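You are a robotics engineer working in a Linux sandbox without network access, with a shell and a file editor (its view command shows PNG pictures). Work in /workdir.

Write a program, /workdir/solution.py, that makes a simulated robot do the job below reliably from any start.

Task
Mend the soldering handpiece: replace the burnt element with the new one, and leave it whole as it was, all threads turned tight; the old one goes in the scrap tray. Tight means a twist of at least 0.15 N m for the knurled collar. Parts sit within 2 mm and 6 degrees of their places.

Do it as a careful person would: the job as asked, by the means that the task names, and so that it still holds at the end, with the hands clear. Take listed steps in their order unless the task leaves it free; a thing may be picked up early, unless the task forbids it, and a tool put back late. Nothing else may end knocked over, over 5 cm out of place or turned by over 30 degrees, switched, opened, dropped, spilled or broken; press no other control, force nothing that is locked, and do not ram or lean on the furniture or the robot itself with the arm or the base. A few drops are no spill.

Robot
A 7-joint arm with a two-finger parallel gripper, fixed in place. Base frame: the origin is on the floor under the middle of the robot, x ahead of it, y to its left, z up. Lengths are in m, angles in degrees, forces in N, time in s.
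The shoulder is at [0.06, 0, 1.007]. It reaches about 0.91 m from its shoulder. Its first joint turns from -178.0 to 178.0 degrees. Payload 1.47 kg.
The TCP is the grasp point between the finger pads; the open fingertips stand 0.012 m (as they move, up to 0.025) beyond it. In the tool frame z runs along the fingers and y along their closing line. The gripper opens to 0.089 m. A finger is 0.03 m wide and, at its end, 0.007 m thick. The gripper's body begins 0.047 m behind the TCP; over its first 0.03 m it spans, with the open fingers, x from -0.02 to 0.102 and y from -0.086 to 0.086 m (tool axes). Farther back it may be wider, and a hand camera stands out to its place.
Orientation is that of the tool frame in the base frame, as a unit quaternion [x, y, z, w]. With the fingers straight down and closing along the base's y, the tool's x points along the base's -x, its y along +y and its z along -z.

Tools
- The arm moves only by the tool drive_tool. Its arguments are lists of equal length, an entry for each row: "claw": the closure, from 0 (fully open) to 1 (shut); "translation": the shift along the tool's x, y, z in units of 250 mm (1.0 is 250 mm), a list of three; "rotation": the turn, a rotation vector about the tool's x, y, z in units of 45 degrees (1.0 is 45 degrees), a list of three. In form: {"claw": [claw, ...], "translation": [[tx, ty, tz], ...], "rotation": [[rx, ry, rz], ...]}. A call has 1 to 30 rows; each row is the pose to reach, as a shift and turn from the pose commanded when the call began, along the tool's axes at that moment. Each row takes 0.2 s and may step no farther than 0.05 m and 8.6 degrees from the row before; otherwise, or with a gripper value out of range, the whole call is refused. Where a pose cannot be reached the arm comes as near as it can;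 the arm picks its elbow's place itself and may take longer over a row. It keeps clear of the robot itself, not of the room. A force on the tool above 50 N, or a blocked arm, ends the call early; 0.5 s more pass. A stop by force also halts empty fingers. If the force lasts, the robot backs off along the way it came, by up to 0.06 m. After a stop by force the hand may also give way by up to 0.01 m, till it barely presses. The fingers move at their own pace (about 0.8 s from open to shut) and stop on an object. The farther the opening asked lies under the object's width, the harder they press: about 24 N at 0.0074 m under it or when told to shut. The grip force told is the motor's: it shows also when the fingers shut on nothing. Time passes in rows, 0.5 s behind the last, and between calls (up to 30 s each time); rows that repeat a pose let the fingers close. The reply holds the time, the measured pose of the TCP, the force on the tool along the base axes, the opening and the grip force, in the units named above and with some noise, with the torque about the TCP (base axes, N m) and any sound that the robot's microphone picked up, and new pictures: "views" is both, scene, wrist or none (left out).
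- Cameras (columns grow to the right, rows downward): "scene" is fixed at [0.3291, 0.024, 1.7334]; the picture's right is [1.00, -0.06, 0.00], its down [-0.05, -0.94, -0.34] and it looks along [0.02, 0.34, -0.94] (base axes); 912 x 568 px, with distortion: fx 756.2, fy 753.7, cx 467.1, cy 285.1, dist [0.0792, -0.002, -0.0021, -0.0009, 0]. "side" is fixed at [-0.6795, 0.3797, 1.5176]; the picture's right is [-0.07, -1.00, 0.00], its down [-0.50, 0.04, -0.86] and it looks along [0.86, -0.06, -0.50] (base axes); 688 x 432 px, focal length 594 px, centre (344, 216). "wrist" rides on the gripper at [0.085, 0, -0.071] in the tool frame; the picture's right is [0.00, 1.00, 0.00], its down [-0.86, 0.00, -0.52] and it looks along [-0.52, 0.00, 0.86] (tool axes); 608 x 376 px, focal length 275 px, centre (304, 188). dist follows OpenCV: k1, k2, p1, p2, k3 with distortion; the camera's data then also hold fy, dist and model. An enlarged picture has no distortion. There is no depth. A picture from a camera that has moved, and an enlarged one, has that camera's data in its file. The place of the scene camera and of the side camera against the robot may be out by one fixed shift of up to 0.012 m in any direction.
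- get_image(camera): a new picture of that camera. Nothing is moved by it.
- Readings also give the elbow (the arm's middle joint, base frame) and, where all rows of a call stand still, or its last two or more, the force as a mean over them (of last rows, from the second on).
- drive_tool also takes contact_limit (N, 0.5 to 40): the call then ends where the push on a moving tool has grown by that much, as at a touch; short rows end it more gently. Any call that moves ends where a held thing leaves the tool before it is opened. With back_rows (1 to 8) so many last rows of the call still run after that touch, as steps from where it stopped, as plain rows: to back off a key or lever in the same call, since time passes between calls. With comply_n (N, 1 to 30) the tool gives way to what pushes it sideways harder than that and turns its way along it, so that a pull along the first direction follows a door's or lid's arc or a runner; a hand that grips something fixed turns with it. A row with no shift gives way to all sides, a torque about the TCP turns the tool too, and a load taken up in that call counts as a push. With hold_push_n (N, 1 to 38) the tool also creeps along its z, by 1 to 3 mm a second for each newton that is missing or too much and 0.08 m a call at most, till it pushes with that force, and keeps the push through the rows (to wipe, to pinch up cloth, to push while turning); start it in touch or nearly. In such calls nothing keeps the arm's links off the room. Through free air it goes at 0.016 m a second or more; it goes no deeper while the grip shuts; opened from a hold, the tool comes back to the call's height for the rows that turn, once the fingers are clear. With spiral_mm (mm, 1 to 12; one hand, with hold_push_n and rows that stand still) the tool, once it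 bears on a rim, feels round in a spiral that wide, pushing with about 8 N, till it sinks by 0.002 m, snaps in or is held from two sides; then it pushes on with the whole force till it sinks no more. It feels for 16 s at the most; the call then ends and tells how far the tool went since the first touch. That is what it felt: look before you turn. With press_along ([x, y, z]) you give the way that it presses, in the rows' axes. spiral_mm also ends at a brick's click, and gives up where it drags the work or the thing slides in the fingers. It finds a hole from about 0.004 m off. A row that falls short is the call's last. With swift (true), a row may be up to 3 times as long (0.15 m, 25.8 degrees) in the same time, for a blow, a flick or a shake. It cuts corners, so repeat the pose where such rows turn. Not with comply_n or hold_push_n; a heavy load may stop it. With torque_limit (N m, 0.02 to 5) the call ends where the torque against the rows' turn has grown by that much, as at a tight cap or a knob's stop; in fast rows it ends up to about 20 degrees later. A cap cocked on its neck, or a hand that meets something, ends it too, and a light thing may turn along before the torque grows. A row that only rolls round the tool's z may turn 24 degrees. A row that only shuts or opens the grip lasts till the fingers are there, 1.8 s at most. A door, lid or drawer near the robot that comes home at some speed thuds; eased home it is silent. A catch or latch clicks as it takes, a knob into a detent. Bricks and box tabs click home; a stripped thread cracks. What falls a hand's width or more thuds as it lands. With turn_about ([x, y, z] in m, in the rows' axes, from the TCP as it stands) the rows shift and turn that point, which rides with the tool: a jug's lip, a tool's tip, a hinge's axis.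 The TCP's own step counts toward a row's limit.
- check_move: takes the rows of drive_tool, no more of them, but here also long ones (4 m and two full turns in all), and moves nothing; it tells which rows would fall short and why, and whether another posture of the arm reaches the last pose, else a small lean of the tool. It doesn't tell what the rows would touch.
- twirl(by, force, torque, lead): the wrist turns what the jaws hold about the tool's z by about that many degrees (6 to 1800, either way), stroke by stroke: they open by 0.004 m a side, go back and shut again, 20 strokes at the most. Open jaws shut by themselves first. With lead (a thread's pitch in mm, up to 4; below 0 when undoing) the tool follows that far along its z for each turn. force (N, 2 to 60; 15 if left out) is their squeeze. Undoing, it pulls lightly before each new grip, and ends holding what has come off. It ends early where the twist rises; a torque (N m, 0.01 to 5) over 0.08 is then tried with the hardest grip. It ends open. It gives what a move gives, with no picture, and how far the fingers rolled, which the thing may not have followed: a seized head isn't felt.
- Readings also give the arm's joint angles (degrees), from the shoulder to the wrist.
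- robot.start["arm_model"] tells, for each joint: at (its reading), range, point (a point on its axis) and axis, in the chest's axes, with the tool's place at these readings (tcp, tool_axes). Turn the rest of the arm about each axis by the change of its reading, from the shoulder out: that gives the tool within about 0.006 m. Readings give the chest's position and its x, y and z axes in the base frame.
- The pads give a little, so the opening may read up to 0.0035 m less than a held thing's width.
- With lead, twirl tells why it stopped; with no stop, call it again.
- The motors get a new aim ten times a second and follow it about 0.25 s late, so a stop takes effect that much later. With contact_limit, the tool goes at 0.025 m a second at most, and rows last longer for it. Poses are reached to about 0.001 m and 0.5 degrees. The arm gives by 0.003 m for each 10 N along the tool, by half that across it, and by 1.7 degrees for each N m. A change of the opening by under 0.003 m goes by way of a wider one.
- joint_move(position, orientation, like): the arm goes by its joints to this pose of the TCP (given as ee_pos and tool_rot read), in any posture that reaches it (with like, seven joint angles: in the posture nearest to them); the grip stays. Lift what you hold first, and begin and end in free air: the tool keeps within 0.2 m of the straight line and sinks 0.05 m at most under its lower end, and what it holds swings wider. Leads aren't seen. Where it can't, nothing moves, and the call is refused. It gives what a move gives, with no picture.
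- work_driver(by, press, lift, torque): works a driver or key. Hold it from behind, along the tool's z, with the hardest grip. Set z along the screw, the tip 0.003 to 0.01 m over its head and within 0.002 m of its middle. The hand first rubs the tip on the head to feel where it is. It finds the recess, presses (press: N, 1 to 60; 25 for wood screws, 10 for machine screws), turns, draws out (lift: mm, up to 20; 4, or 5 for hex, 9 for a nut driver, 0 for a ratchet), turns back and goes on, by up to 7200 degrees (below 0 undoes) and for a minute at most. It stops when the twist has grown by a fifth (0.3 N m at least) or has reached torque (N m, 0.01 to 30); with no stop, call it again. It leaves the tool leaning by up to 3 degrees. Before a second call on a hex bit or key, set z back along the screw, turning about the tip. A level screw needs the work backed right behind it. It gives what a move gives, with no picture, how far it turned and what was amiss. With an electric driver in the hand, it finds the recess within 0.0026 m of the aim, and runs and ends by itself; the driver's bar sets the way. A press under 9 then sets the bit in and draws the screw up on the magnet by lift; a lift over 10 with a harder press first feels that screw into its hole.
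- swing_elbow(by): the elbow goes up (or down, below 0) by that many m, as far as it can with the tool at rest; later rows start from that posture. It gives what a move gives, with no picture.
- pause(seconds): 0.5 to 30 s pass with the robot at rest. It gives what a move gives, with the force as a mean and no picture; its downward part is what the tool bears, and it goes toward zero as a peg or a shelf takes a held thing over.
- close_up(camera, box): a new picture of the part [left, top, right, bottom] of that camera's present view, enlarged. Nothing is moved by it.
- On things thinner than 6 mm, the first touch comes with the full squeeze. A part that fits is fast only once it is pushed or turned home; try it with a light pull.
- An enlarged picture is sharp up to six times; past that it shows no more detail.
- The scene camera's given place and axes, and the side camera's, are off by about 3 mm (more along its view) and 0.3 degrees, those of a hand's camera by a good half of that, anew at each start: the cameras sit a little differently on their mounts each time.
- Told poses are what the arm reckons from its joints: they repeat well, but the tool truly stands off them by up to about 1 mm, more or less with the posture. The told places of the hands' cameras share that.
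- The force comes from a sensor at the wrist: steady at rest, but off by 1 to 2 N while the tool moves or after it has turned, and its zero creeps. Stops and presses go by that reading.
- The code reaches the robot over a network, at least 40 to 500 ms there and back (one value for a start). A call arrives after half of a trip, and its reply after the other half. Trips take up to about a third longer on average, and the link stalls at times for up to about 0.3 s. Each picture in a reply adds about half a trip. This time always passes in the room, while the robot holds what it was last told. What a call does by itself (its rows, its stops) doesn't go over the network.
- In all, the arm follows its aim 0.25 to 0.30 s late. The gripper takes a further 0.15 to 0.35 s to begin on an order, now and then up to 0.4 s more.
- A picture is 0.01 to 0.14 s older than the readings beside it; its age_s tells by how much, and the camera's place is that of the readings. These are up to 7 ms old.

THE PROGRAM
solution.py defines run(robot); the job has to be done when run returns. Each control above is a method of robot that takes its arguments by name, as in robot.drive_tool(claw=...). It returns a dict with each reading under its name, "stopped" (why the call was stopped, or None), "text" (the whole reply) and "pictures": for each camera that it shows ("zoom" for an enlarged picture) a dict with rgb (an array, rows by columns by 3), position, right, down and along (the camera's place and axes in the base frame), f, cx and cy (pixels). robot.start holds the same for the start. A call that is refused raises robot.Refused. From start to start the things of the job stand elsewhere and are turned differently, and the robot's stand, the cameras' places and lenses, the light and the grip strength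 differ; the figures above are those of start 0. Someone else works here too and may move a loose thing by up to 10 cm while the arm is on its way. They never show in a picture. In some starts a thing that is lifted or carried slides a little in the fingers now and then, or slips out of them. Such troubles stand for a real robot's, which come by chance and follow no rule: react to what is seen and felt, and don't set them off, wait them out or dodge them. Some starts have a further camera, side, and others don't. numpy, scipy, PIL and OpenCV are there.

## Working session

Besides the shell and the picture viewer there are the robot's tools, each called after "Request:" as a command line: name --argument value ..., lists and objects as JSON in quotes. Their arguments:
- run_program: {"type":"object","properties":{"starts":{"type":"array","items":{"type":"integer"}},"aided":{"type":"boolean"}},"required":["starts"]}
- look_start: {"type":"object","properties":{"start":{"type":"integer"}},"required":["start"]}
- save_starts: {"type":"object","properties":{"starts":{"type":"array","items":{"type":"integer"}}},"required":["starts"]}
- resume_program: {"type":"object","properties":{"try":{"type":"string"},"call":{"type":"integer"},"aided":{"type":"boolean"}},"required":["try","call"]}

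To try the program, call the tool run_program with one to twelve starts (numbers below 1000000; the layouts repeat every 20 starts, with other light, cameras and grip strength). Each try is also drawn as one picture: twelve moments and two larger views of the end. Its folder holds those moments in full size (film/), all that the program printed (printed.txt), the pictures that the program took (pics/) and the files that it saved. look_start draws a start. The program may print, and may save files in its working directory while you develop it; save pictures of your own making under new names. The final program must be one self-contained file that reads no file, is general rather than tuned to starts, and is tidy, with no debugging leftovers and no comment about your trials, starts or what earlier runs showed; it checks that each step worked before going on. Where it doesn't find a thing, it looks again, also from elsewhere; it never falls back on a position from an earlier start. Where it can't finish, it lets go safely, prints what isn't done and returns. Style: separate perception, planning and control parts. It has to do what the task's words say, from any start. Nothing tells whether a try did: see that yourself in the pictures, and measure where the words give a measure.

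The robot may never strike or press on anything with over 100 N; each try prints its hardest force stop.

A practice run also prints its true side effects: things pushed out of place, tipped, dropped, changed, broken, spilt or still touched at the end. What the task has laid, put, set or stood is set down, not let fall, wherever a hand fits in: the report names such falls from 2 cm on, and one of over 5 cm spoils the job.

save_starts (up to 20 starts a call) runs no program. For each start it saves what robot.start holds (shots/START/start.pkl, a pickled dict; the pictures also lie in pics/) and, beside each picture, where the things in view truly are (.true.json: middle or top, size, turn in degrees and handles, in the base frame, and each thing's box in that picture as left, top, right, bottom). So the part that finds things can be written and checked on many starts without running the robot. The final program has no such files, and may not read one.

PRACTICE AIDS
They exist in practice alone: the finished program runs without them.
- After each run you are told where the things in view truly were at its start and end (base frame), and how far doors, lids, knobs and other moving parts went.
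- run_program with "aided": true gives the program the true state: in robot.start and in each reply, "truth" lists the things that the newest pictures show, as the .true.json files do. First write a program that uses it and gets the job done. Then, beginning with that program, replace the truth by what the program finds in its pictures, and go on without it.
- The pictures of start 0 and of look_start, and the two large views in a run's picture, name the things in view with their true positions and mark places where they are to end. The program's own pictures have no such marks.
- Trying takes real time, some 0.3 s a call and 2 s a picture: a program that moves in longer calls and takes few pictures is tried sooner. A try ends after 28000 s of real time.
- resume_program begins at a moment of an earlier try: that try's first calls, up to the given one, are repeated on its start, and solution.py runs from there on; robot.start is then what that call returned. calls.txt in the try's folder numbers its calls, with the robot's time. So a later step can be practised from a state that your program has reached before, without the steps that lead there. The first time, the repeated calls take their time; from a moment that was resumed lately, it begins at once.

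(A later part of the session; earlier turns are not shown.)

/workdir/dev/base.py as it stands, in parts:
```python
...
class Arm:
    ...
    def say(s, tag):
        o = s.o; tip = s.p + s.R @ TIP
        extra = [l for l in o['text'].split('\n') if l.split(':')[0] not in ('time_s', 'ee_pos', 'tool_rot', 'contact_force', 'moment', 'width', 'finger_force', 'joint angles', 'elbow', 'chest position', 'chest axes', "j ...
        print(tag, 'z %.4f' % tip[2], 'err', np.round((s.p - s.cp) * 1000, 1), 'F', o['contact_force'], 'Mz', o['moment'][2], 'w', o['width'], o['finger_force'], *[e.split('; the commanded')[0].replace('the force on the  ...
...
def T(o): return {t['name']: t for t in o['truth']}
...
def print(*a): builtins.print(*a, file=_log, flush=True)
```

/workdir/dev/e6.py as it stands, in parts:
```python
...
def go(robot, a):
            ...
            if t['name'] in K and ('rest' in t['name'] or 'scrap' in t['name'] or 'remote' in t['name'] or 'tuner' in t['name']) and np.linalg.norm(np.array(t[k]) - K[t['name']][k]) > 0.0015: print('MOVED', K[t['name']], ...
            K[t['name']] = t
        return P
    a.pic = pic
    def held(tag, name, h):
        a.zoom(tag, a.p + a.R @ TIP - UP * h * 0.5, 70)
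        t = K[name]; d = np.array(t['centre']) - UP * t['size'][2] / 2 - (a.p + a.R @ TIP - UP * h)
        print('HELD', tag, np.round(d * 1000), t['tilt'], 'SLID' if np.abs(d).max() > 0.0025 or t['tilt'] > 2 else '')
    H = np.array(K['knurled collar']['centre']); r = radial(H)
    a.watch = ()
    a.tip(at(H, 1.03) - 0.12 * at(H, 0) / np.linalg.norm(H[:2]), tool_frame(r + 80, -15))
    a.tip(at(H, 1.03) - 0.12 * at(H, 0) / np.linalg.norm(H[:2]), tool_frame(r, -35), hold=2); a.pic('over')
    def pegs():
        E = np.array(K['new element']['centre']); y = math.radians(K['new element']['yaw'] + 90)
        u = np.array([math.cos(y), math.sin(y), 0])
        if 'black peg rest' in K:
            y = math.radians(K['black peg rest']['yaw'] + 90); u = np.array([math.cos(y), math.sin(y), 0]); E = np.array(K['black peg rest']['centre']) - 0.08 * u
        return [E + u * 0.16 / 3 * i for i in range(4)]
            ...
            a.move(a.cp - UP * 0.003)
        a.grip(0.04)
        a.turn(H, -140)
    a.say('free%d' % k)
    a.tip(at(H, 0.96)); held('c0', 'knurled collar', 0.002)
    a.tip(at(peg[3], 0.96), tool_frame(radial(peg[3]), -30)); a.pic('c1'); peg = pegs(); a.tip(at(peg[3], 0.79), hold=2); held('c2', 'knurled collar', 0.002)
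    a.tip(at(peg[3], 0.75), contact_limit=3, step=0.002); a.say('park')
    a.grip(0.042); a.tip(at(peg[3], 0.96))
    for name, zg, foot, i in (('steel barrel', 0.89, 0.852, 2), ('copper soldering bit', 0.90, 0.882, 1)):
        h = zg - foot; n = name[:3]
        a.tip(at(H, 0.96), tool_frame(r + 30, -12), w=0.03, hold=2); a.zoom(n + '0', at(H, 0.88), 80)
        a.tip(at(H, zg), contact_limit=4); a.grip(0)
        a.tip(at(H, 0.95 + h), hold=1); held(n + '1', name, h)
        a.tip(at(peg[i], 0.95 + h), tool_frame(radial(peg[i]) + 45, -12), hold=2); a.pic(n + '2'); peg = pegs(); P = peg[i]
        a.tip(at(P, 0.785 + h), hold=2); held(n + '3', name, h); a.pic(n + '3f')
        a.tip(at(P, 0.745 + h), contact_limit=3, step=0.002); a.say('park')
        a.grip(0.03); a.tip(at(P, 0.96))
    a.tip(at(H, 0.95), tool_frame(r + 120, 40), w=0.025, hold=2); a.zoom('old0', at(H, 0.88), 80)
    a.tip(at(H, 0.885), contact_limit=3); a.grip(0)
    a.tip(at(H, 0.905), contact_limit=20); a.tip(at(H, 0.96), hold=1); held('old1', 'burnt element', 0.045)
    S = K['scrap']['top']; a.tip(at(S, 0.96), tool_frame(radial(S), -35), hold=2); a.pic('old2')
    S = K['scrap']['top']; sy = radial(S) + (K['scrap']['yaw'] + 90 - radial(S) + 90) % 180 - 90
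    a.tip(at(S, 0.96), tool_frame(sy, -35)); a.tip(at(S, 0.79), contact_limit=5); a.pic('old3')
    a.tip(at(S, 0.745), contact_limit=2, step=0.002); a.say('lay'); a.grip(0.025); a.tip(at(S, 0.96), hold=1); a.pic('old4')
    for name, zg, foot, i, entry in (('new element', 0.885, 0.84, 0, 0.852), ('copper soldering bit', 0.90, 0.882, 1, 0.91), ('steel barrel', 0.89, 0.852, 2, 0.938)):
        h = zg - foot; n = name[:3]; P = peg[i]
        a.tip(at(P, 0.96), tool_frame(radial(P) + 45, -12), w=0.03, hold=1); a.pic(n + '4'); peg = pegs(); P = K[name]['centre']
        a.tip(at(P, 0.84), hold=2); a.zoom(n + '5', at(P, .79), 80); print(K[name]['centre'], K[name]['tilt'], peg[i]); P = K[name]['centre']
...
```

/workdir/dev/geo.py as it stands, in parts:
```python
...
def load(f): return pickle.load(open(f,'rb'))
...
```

View /workdir/m.png

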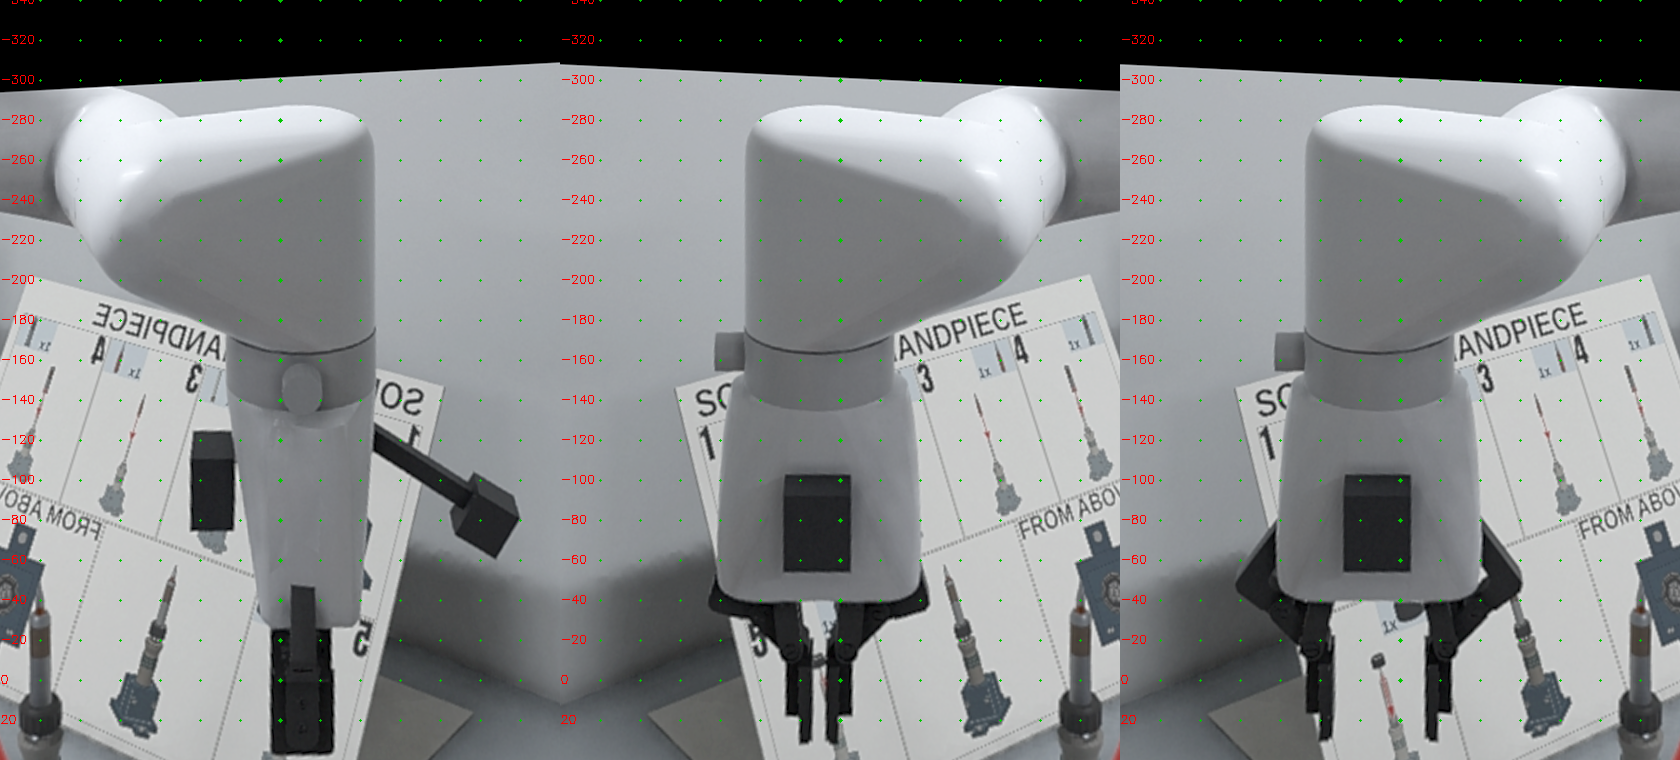

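```bash
mkdir -p /workdir/src && cd /workdir && cat > src/a_model.py <<'EOF'
"""Mend the soldering handpiece: swap the burnt element for the new one.

The file has five parts: the shapes of the things, perception (finding them in pictures),
planning (where the hand can go), control (moving and feeling) and the job's steps.
Lengths are in m unless marked as mm, angles in degrees.
"""
import math
from functools import cached_property

import cv2
import numpy as np
from scipy.spatial.transform import Rotation

MM = 0.001
EX, EY, UP = np.eye(3)


class Trouble(Exception):
    """A step has not worked; it may be tried again."""


class Slipped(Trouble):
    """The part is no longer between the fingers."""


class GiveUp(Exception):
    """The job cannot be finished."""


def unit(v):
    v = np.asarray(v, float)
    return v / np.maximum(np.linalg.norm(v, axis=-1, keepdims=True), 1e-12)


def level(v):
    return np.array([v[0], v[1], 0.0])


def at_height(point, z):
    return np.array([point[0], point[1], z])


def heading(v):
    return math.degrees(math.atan2(v[1], v[0]))


def wrapped(angle):
    return (angle + 180.0) % 360.0 - 180.0


def turn(axis, angle):
    return Rotation.from_rotvec(unit(axis) * math.radians(angle)).as_matrix()


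def angle_between(a, b):
    return math.degrees(math.acos(np.clip(unit(a) @ unit(b), -1.0, 1.0)))


class Pose:
    """A place and the three axes of a frame, as the columns of R."""

    def __init__(self, p, R=None):
        self.p = np.array(p, float)
        self.R = np.eye(3) if R is None else np.array(R, float)

    @classmethod
    def along(cls, p, axis):
        z = unit(axis)
        x = unit(np.cross(EY if abs(z[1]) < 0.9 else UP, z))
        return cls(p, np.column_stack([x, np.cross(z, x), z]))

    @property
    def axis(self):
        return self.R[:, 2]

    def __matmul__(self, other):
        return Pose(self.apply(other.p), self.R @ other.R)

    def inverse(self):
        return Pose(-self.p @ self.R, self.R.T)

    def apply(self, points):
        return np.asarray(points) @ self.R.T + self.p

    def local(self, points):
        return (np.asarray(points) - self.p) @ self.R

    def shifted(self, by):
        return Pose(self.p + by, self.R)

    def turned(self, rotation, pivot):
        return Pose(pivot + rotation @ (self.p - pivot), rotation @ self.R)

    def angle_to(self, other):
        return math.degrees(Rotation.from_matrix(self.R.T @ other.R).magnitude())


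# ----------------------------------------------------------------------------------------------
# Shapes
# ----------------------------------------------------------------------------------------------

class Lathe:
    """A round body. Its outside, bore and visible rings are (height, radius) pairs in mm."""

    def __init__(self, outside, rings, bore=((0, 0), (1, 0))):
        self.outside = np.array(outside, float) * MM
        self.rings = np.array(rings, float) * MM
        self.bore = np.array(bore, float) * MM
        self.length = self.outside[-1, 0]
        self.radius = self.outside[:, 1].max()

    def radius_at(self, height):
        return np.interp(height, *self.outside.T)

    def contour(self, eye, step):
        """Points and tangents of the rings, and of the sides as they are seen from eye."""
        points, tangents = [], []
        away, bearing = math.hypot(eye[0], eye[1]), math.atan2(eye[1], eye[0])
        for (z0, r0), (z1, r1) in zip(self.outside, self.outside[1:]):
            if z1 - z0 < 1.5 * MM:
                continue
            grazing = (r0 + (eye[2] - z0) * (r1 - r0) / (z1 - z0)) / max(away, 1e-6)
            for side in (-1, 1) if abs(grazing) < 1 else ():
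                a = bearing + side * math.acos(grazing)
                out = np.array([math.cos(a), math.sin(a), 0.0])
                line, along = sample_line(out * r0 + UP * z0, out * r1 + UP * z1, step)
                points.append(line)
                tangents.append(along)
        for z, r in self.rings:
            a = np.linspace(0, 2 * math.pi, max(12, int(8 * r / step)), endpoint=False)
            points.append(np.column_stack([r * np.cos(a), r * np.sin(a), np.full(len(a), z)]))
            tangents.append(np.column_stack([-np.sin(a), np.cos(a), np.zeros(len(a))]))
        return np.vstack(points), np.vstack(tangents)

    def hides(self, points, eye):
        """Which of the points lie behind or inside the body."""
        rays = unit(eye - points)
        flat = np.maximum((rays[:, :2] ** 2).sum(1), 1e-9)
        nearest = -(points[:, :2] * rays[:, :2]).sum(1) / flat
        miss = ((points[:, :2] + rays[:, :2] * nearest[:, None]) ** 2).sum(1)
        half = np.sqrt(np.maximum(self.radius ** 2 - miss, 0) / flat)
        ends = (np.array([[0.0], [self.length]]) - points[:, 2]) / (rays[:, 2] + 1e-9)
        first = np.maximum(np.maximum(nearest - half, ends.min(0)), 0)
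        last = np.minimum(nearest + half, ends.max(0))
        steps = first[:, None] + (last - first)[:, None] * np.linspace(0, 1, 30)
        probes = points[:, None] + rays[:, None] * steps[..., None]
        r, z, skin = np.hypot(probes[..., 0], probes[..., 1]), probes[..., 2], 0.08 * MM
        outer = np.minimum(self.radius_at(z - skin), self.radius_at(z + skin)) - skin
        inner = np.interp(z, *self.bore.T)
        solid = (r < outer) & (r >= inner + skin * (inner > 0))
        return (solid & (z > skin) & (z < self.length - skin)).any(1) & (last > first)

    def skin(self):
        """Points that cover the outside, for clearance checks."""
        z = np.linspace(0, self.length, int(self.length / (4 * MM)) + 2)[:, None]
        a = np.linspace(0, 2 * math.pi, 12, endpoint=False)
        r = self.radius_at(z)
        return np.stack([r * np.cos(a), r * np.sin(a), z + 0 * a], -1).reshape(-1, 3)


class Block:
    """A box that stands on its frame's origin; its sizes are in mm."""

    def __init__(self, length, width, height):
        self.high = np.array([length / 2, width / 2, height]) * MM
        self.low = -level(self.high)

    def sides(self):
        corners = np.array([[1, -1, 0], [1, 1, 0], [-1, 1, 0], [-1, -1, 0]]) * self.high
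        return zip(corners, np.roll(corners, -1, 0))

    def contour(self, eye, step):
        lines = [sample_line(a + UP * z, b + UP * z, step)
                 for a, b in self.sides() for z in (0.0, self.high[2])
                 if z > 0 or (eye - a) @ (a + b) > 0]
        return np.vstack([line[0] for line in lines]), np.vstack([line[1] for line in lines])

    def hides(self, points, eye):
        rays = unit(eye - points) + 1e-9
        ends = np.stack([self.low + 0.2 * MM - points, self.high - 0.2 * MM - points]) / rays
        return ends.max(0).min(1) > np.maximum(ends.min(0).max(1), 0)

    def skin(self):
        heights = np.arange(self.high[2], 0, -8 * MM)
        return np.vstack([sample_line(a + UP * z, b + UP * z, 4 * MM)[0]
                          for a, b in self.sides() for z in heights])


def sample_line(a, b, step):
    count = max(1, int(np.linalg.norm(b - a) / step))
    points = a + (b - a) * ((np.arange(count) + 0.5) / count)[:, None]
    return points, np.tile(unit(b - a), (count, 1))


class Thing:
    """Shapes that move as one; pieces are (shape, offset) pairs in the frame given by pose."""

    def __init__(self, pieces, pose, middle=(0, 0, 0)):
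        self.pieces, self.pose, self.middle = pieces, pose, np.array(middle, float)

    @property
    def centre(self):
        return self.pose.apply(self.middle)

    def placed(self, pose):
        return Thing(self.pieces, pose, self.middle)

    def moved(self, twist):
        """The thing shifted by twist[:3] and turned about its centre by twist[3:] (radians)."""
        rotation = Rotation.from_rotvec(twist[3:]).as_matrix()
        return self.placed(self.pose.turned(rotation, self.centre).shifted(twist[:3]))

    def hides(self, points, eye):
        points, eye = self.pose.local(points), self.pose.local(eye)
        return np.any([shape.hides(points - at, eye - at) for shape, at in self.pieces], axis=0)

    def contour(self, eye, step, others=()):
        """The visible edge points and their tangents, in the base frame."""
        drawn = [(*shape.contour(self.pose.local(eye) - at, step), at) for shape, at in self.pieces]
        points = self.pose.apply(np.vstack([p + at for p, _, at in drawn]))
        tangents = np.vstack([t for _, t, _ in drawn]) @ self.pose.R.T
        seen = ~np.any([thing.hides(points, eye) for thing in (self, *others)], axis=0)
        return points[seen], tangents[seen]

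    def skin(self):
        return self.pose.apply(np.vstack([shape.skin() + at for shape, at in self.pieces]))


class Part:
    """A part of the handpiece. Heights are in mm.

    seat: its foot over the bench when fitted; mouth: the same where it begins to go on;
    grip: where the fingertips take it, over its foot; peg: its place on the rest;
    paint: (from, to, colour) bands that tell it from other things.
    """

    def __init__(self, name, shape, seat, mouth, grip, peg, paint):
        self.name, self.shape, self.peg, self.paint = name, shape, peg, paint
        self.seat, self.mouth, self.grip = seat * MM, mouth * MM, grip * MM
        self.length = shape.length
        self.width = 2 * float(shape.radius_at(self.grip + 3 * MM))

    def at(self, pose):
        return Thing([(self.shape, np.zeros(3))], pose, UP * self.length / 2)


ELEMENT_OUTSIDE = [(0, 3.7), (0.8, 4.5), (11.2, 4.5), (12, 3.7), (12.01, 3), (69.2, 3), (70, 2.2)]
ELEMENT_RINGS = [(0.8, 4.5), (11.2, 4.5), (12.01, 3), (69.4, 2.85)]
NEW = Part('new element', Lathe(ELEMENT_OUTSIDE, ELEMENT_RINGS),
           seat=100, mouth=112, grip=42, peg=0, paint=[(2, 10, 'warm'), (35, 66, 'pale')])
OLD = Part('burnt element', Lathe(ELEMENT_OUTSIDE, ELEMENT_RINGS + [(26, 3), (34, 3)]),
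           seat=100, mouth=112, grip=42, peg=None, paint=[(2, 10, 'warm'), (37, 66, 'dark')])
BIT = Part('soldering bit',
           Lathe([(0, 5), (32, 5), (32.01, 3.1), (44, 3.1), (56, 0.55)],
                 [(0, 5), (32, 5), (41, 3.1), (56, 0.55)]),
           seat=142, mouth=170, grip=16, peg=1, paint=[(2, 30, 'warm'), (43, 50, 'steel')])
BARREL = Part('barrel',
              Lathe([(0, 8.8), (2, 8.8), (2.01, 7.2), (63, 7.2), (66, 5.4)],
                    [(0, 8.8), (2, 8.8), (2.01, 7.2), (40, 7.2), (60, 7.2), (66, 5.4), (66, 3.6)]),
              seat=112, mouth=174, grip=36, peg=2, paint=[(6, 36, 'steel'), (42, 58, 'brown')])
COLLAR = Part('collar',
              Lathe([(0, 13), (1, 13.8), (14, 13.8), (16, 12.1)],
                    [(1, 13.8), (14, 13.8), (16, 12.1), (16, 7.75), (0, 9.8)],
                    bore=[(0, 9.8), (9, 9.4), (9.01, 7.75), (16, 7.75)]),
              seat=105, mouth=169, grip=4, peg=3, paint=[(2, 14, 'dark')])

HANDLE = Lathe([(0, 12.5), (66, 12.8), (84, 12), (95, 14.9), (97, 14.9), (100, 10.5), (100.01, 9),
                (110.5, 9), (112, 8)],
               [(67.5, 13.3), (69.7, 13), (72.5, 13.3), (74.7, 13), (77.5, 13.3), (79.7, 13),
                (97, 14.9), (112, 8)])
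HOLDER = [(Block(76, 58, 8), np.zeros(3)), (Block(116, 20, 4), np.zeros(3)),
          (Block(52, 46, 45), np.zeros(3))]
TRAY = Block(130, 90, 28)
TRAY_FLOOR = 4 * MM
PLATE = Block(220, 60, 12)
PEGS = [Lathe([(0, 9), (14, 9)], [(0, 9), (14, 9)], bore=[(0, 5), (14, 5.7)]),
        Lathe([(0, 2.9), (15, 2.9), (16, 2)], [(0, 2.9), (16, 2)]),
        Lathe([(0, 5), (19, 5), (20, 4)], [(0, 5), (20, 4)]),
        Lathe([(0, 7.2), (9, 7.2), (10, 6.2)], [(0, 7.2), (10, 6.2)])]
PEG_PLACES = [np.array([x, 0, 12]) * MM for x in np.linspace(-80, 80, 4)]

FINGERTIP = np.array([0, 0, 25]) * MM
CAMERA_PLACE = np.array([85, 0, -71]) * MM


def finger_boxes(opening):
    """The fingers and their links as (low, high) corners in the tool frame."""
    y = opening / 2 / MM
    z = float(np.interp(opening / MM, [0, 13, 28, 40, 62, 89], [24.3, 25.2, 25, 24.2, 20.5, 12.5]))
    side = np.array([[(-15, y, z - 40), (15, y + 7, z)],
                     [(-15, y + 2, z - 50), (15, y + 15, z - 16)],
                     [(-15, y + 2, z - 72), (15, y + 26, z - 33)],
                     [(-7, y + 20, -75), (7, min(y + 52, 86), z - 52)]]) * MM
    return np.concatenate([side, np.sort(side * [1, -1, 1], axis=1)])


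HAND_BOXES = np.array([[(-27, -52, -80), (28, 52, -46)],
                       [(-38, -52, -290), (38, 52, -80)],
                       [(-57, -18, -118), (-33, 18, -81)],
                       [(72, -15, -100), (110, 15, -62)],
                       [(36, -6, -128), (80, 6, -88)]]) * MM


def box_corners(boxes):
    picks = np.array([[i, j, k] for i in (0, 1) for j in (0, 1) for k in (0, 1)])
    return boxes[:, picks, np.arange(3)]
EOF
cat > src/b_fit.py <<'EOF'


# ----------------------------------------------------------------------------------------------
# Perception
# ----------------------------------------------------------------------------------------------

class View:
    """A picture of the hand's camera; mount corrects the camera's told place, in tool axes."""

    DIRECTIONS = 12

    def __init__(self, picture, tool, opening, mount):
        self.rgb = np.asarray(picture['rgb'])[..., :3]
        self.size = np.array(self.rgb.shape[1::-1])
        self.axes = unit([picture['right'], picture['down'], picture['along']])
        self.f = float(picture['f'])
        self.middle = np.array([picture['cx'], picture['cy']]) - 0.5
        self.told_eye = np.array(picture['position'], float)
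        self.tool, self.opening, self.mount = tool, opening, mount

    @property
    def eye(self):
        return self.told_eye + self.tool.R @ self.mount

    def project(self, points):
        d = (np.asarray(points) - self.eye) @ self.axes.T
        return self.middle + self.f * d[..., :2] / np.maximum(d[..., 2:], 5 * MM)

    def on_plane(self, pixel, z):
        ray = np.append((np.asarray(pixel) - self.middle) / self.f, 1.0) @ self.axes
        return self.eye + ray * (z - self.eye[2]) / min(ray[2], -0.05)

    def pixel_size(self, point):
        return max((point - self.eye) @ self.axes[2], 0.02) / self.f

    @cached_property
    def clear(self):
        """The pixels that the fingers leave free."""
        mask = np.ones(self.rgb.shape[:2], np.uint8)
        boxes = finger_boxes(self.opening) + np.array([[[-1, -0.1, -1], [1, 0.1, 1]]]) * MM
        for corners in box_corners(boxes):
            outline = np.clip(self.project(self.tool.apply(corners)), -2e4, 2e4)
            cv2.fillConvexPoly(mask, cv2.convexHull(outline.round().astype(np.int32)), 0)
        return cv2.erode(mask, np.ones((5, 5), np.uint8), borderValue=0)

    def shows(self, pixels):
        u, v = np.clip(pixels.round().astype(int), 0, self.size - 1).T
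        return self.clear[v, u] > 0

    @cached_property
    def smooth(self):
        return cv2.GaussianBlur(self.rgb.astype(np.float32), (0, 0), 1.2)

    @cached_property
    def gradient(self):
        """Slopes along u and v of brightness and of two colour differences, in units of noise."""
        mix = np.array([[1, 1, 1], [0.9, -0.9, 0], [0.5, 0.5, -1]], np.float32) / 3
        planes = cv2.transform(self.smooth, mix)
        slopes = np.stack([cv2.Sobel(planes, cv2.CV_32F, *d, scale=1 / 8) for d in ((1, 0), (0, 1))])
        noise = np.percentile(np.hypot(*slopes[:, ::3, ::3]), 40, axis=(0, 1))
        return slopes / np.maximum(noise, 0.12).astype(np.float32)

    @cached_property
    def edge_distance(self):
        """For each direction of an edge's normal, every pixel's distance to such an edge."""
        strongest = np.hypot(*self.gradient).argmax(-1)[None, ..., None]
        du, dv = np.take_along_axis(self.gradient, strongest, -1)[..., 0]
        edges = cv2.Canny((du * 20).astype(np.int16), (dv * 20).astype(np.int16), 70, 110,
                          L2gradient=True) * self.clear > 0
        direction = np.arctan2(dv, du) / math.pi * self.DIRECTIONS
        half = self.DIRECTIONS / 2
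        near = [np.abs((direction - k + half) % self.DIRECTIONS - half) < 1.3
                for k in range(self.DIRECTIONS)]
        return np.stack([np.minimum(cv2.distanceTransform((~(edges & n)).astype(np.uint8),
                                                          cv2.DIST_L2, 3), 99) for n in near])

    def colours(self, pixels):
        return sample(self.smooth, pixels[None])[0]


def sample(image, pixels):
    return cv2.remap(image, pixels.astype(np.float32), None, cv2.INTER_LINEAR)


def shifts(*moves):
    """Freedoms of a fit: each is a vector as long as the search reaches."""
    return [np.concatenate([move, np.zeros(3)]) for move in moves]


def turns(angle, *axes):
    return [np.concatenate([np.zeros(3), axis * math.radians(angle)]) for axis in axes]


class Outline:
    """A thing's edges as they should appear in a view, and how each freedom moves them."""

    def __init__(self, view, thing, freedoms=(), others=()):
        step = max(5 * view.pixel_size(thing.centre), 0.6 * MM)
        points, tangents = thing.contour(view.eye, min(step, 3 * MM), others)
        shown = view.shows(view.project(points))
        points, tangents = points[shown], tangents[shown]
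        self.view, self.pixels = view, view.project(points)
        self.normals = unit(view.project(points + 1e-4 * tangents) - self.pixels)[:, ::-1] * [1, -1]
        direction = np.arctan2(self.normals[:, 1], self.normals[:, 0]) / math.pi * View.DIRECTIONS
        self.directions = direction.round().astype(int) % View.DIRECTIONS
        moves = [twist[:3] + np.cross(twist[3:], points - thing.centre) for twist in freedoms]
        self.flow = np.array([(view.project(points + 0.01 * m) - self.pixels) * 100 for m in moves])

    def agreement(self, amounts, tolerance):
        """For each trial move, how many of the points come near an edge of their direction."""
        pixels = self.pixels + np.tensordot(amounts, self.flow, 1)
        pixels = np.clip(pixels + 0.5, 0, self.view.size - 1).astype(np.int32)
        distance = self.view.edge_distance[self.directions, pixels[..., 1], pixels[..., 0]]
        return (1 / (1 + (distance / tolerance) ** 2)).sum(1)

    def edge_offsets(self, reach):
        """For each point, how far along its normal the clearest near edge is, and its weight."""
        offsets = np.arange(-reach - 0.5, reach + 0.6, 0.5)
        pixels = self.pixels[:, None] + self.normals[:, None] * offsets[:, None]
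        du, dv = (sample(slope, pixels) for slope in self.view.gradient)
        across = du * self.normals[:, :1, None] + dv * self.normals[:, 1:, None]
        along = du * self.normals[:, 1:, None] - dv * self.normals[:, :1, None]
        strength = np.linalg.norm(across, axis=-1)
        left, mid, right = strength[:, :-2], strength[:, 1:-1], strength[:, 2:]
        skew = np.linalg.norm(along, axis=-1)[:, 1:-1]
        peak = (mid >= left) & (mid > right) & (mid > 3.5) & (mid > 1.7 * skew)
        merit = peak * np.sqrt(mid) * np.exp(-0.5 * (offsets[1:-1] / reach) ** 2)
        best = np.arange(len(merit)), merit.argmax(1)
        bend = np.maximum(2 * mid[best] - left[best] - right[best], 1e-6)
        fraction = np.clip(0.25 * (right[best] - left[best]) / bend, -0.25, 0.25)
        return offsets[1:-1][best[1]] + fraction, peak[best] * mid[best] / (mid[best] + 6)


def outlines(views, thing, freedoms=(), others=()):
    drawn = [Outline(view, thing, freedoms, others) for view in views]
    return [outline for outline in drawn if len(outline.pixels) >= 12]


def support(views, thing, others=()):
    """The share of the thing's visible outline that lies on edges in the pictures."""
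    found = [outline.edge_offsets(2.0)[1] > 0 for outline in outlines(views, thing, (), others)]
    return float(np.concatenate(found).mean()) if found else 0.0


def search(views, thing, freedoms, others=()):
    """The best place of the thing within the reach of its freedoms, by narrowing trials."""
    drawn = outlines(views, thing, freedoms, others)
    if not drawn:
        return thing
    count = sum(len(outline.pixels) for outline in drawn)
    across = np.hstack([(outline.flow * outline.normals).sum(-1) for outline in drawn])
    stiffness, modes = np.linalg.eigh(across @ across.T / count)
    pixels_per_unit = np.sqrt(np.maximum(stiffness, 1e-6))
    chance = np.random.default_rng(0)
    trials = chance.uniform(-1, 1, (min(6 ** len(freedoms) * 20, 4000), len(freedoms)))
    trials[:len(trials) // 4] *= 0.3
    trials[0] = 0
    for tolerance in (6.0, 4.0, 2.5, 1.5, 1.2):
        merit = sum(outline.agreement(trials, tolerance) for outline in drawn) / count
        best = trials[np.argsort(0.02 * (trials ** 2).mean(1) - merit)[:40]]
        spread = np.minimum(0.7 * tolerance / pixels_per_unit, 0.3)
        children = np.repeat(best, 20, 0) + chance.normal(size=(800, len(spread))) * spread @ modes.T
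        trials = np.vstack([best, np.clip(children, -1.1, 1.1)])
    return thing.moved(best[0] @ np.array(freedoms))


def refine(views, thing, freedoms, others=()):
    """The thing drawn onto the nearest edges, by robust least squares."""
    for reach in (4.0, 3.0, 2.5, 2.0):
        drawn = outlines(views, thing, freedoms, others)
        if not drawn:
            break
        flow = np.hstack([(outline.flow * outline.normals).sum(-1) for outline in drawn]).T
        offsets, weights = np.hstack([outline.edge_offsets(reach) for outline in drawn])
        amounts = np.zeros(len(freedoms))
        for _ in range(4):
            trust = weights / (1 + ((offsets - flow @ amounts) / (0.4 * reach)) ** 2)
            amounts = np.linalg.solve(flow.T * trust @ flow + 8 * np.eye(len(amounts)),
                                      flow.T @ (trust * offsets))
        thing = thing.moved(amounts @ np.array(freedoms))
    return thing


def fit(views, thing, freedoms, others=()):
    """The thing as the pictures show it, and the share of its outline that they bear out."""
    rough = search(views, thing, freedoms, others)
    rough = search(views, rough, [0.3 * twist for twist in freedoms], others)
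    found = refine(views, rough, freedoms, others)
    return found, support(views, found, others)
EOF
cat > dev/tl.py <<'EOF'
import sys, pickle, glob, time, json
for f in sorted(glob.glob('/workdir/src/*.py')): exec(compile(open(f).read(), f, 'exec'))
np.set_printoptions(precision=2, suppress=True, linewidth=200)
def oldview(f, opening, mount=np.zeros(3)):
    P = pickle.load(open(f, 'rb')); v = View(P, Pose(*P['ee']), opening, mount); v.truth = {t['name']: t for t in P['truth'] or []}; return v
def overlay(view, things, text='', others=(), g=0.7):
    im = (255 * (view.rgb[:, :, ::-1] / 255.) ** g).astype(np.uint8).copy()
    cs, _ = cv2.findContours(view.clear, cv2.RETR_LIST, cv2.CHAIN_APPROX_NONE); cv2.drawContours(im, cs, -1, (160, 90, 0), 1)
    for t in things:
        o = Outline(view, t, (), others)
        if len(o.pixels) == 0: continue
        w = o.edge_offsets(2.0)[1]
        for p, k in zip(o.pixels, w): cv2.circle(im, tuple((p * 16).round().astype(int)), 12, (0, 255, 0) if k else (0, 0, 255), -1, cv2.LINE_AA, 4)
    cv2.putText(im, text, (3, 14), 0, .5, (0, 255, 255), 1)
    return im
def montage(ims, cols=3, out='/workdir/m.png', sc=1):
    ims = [cv2.resize(i, (int(608 * sc), int(376 * sc)), interpolation=cv2.INTER_AREA) for i in ims]
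    while len(ims) % cols: ims.append(ims[0] * 0)
    cv2.imwrite(out, np.vstack([np.hstack(ims[i:i + cols]) for i in range(0, len(ims), cols)]))
TN = {NEW: 'new element', OLD: 'burnt element', BIT: 'copper soldering bit', BARREL: 'steel barrel', COLLAR: 'knurled collar'}
EOF
cat > dev/t1.py <<'EOF'
exec(open('/workdir/dev/tl.py').read())
ims=[]
def stack(H,parts): return Thing([(HANDLE,np.zeros(3))]+[(p.shape,UP*p.seat) for p in parts],Pose(H),UP*.14)
R='runs/007_start%s/'%sys.argv[1]
v=oldview(R+'hp45.pkl',.035); H=at_height(v.truth['knurled collar']['centre'],.74)
t0=time.time(); t,s=fit([v],stack(H,[COLLAR,BARREL,BIT]),shifts(EX*.006,EY*.006,UP*.006)); print(time.time()-t0,(t.pose.p-H)*1000,s)
ims.append(overlay(v,[t],'%.2f'%s))
mount=v.tool.R.T@(H-t.pose.p); print(mount*1000)
v=oldview(R+'rest.pkl',.08,mount); c=v.truth['black peg rest']
rest=Thing([(PLATE,np.zeros(3))]+list(zip(PEGS,PEG_PLACES)),Pose(at_height(c['centre'],.74),turn(UP,c['yaw']+90)))
t,s=fit([v],rest,shifts(EX*.01,EY*.01)+turns(5,UP)); print((t.pose.p-rest.pose.p)*1000,s); ims.append(overlay(v,[t,Thing(HOLDER,Pose(H,turn(UP,45)))],'%.2f'%s))
for n,part,w in (('c2',COLLAR,.0272),('c3',COLLAR,.045),('ste3',BARREL,.0144),('ste5',BARREL,.03),('cop3',BIT,.01),('cop5',BIT,.03),('new6',NEW,.006),('new5',NEW,.03),('old0',OLD,.025),('old1',OLD,.006)):
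    v=oldview(R+n+'.pkl',w,mount); c=np.array(v.truth[TN[part]]['centre'])
    th=part.at(Pose(c-UP*part.length/2))
    t,s=fit([v],th,shifts(EX*.004,EY*.004,UP*.004)+turns(4,EX,EY),[rest,stack(H,[])]); print(n,(t.centre-c)*1000,round(angle_between(t.pose.axis,UP),1),round(s,2)); ims.append(overlay(v,[t],n+' %.2f'%s,[rest,stack(H,[])]))
montage(ims)
EOF
python3 dev/t1.py 23
```

```text
0.9355061054229736 [-0.03 -1.82  0.39] 0.7972103004291845
[1.68 0.3  0.75]
[-0.18 -0.86  0.  ] 0.8633540372670807
c2 [ 0.18  0.54 -1.74] 1.2 0.79
c3 [ 0.79  0.12 -1.7 ] 2.3 0.81
ste3 [-0.07  0.08 -0.98] 0.2 0.92
ste5 [-0.12  0.74  0.86] 0.5 0.91
cop3 [-0.16  1.88  1.17] 1.0 0.9
cop5 [ 0.52 -0.4  -1.96] 0.1 0.88
new6 [0.93 3.6  6.55] 1.1 0.94
new5 [-0.82  0.59  1.43] 1.0 0.91
old0 [ 0.1  -0.87  0.16] 0.4 0.97
old1 [-3.87 -0.1   0.42] 4.1 0.84
```

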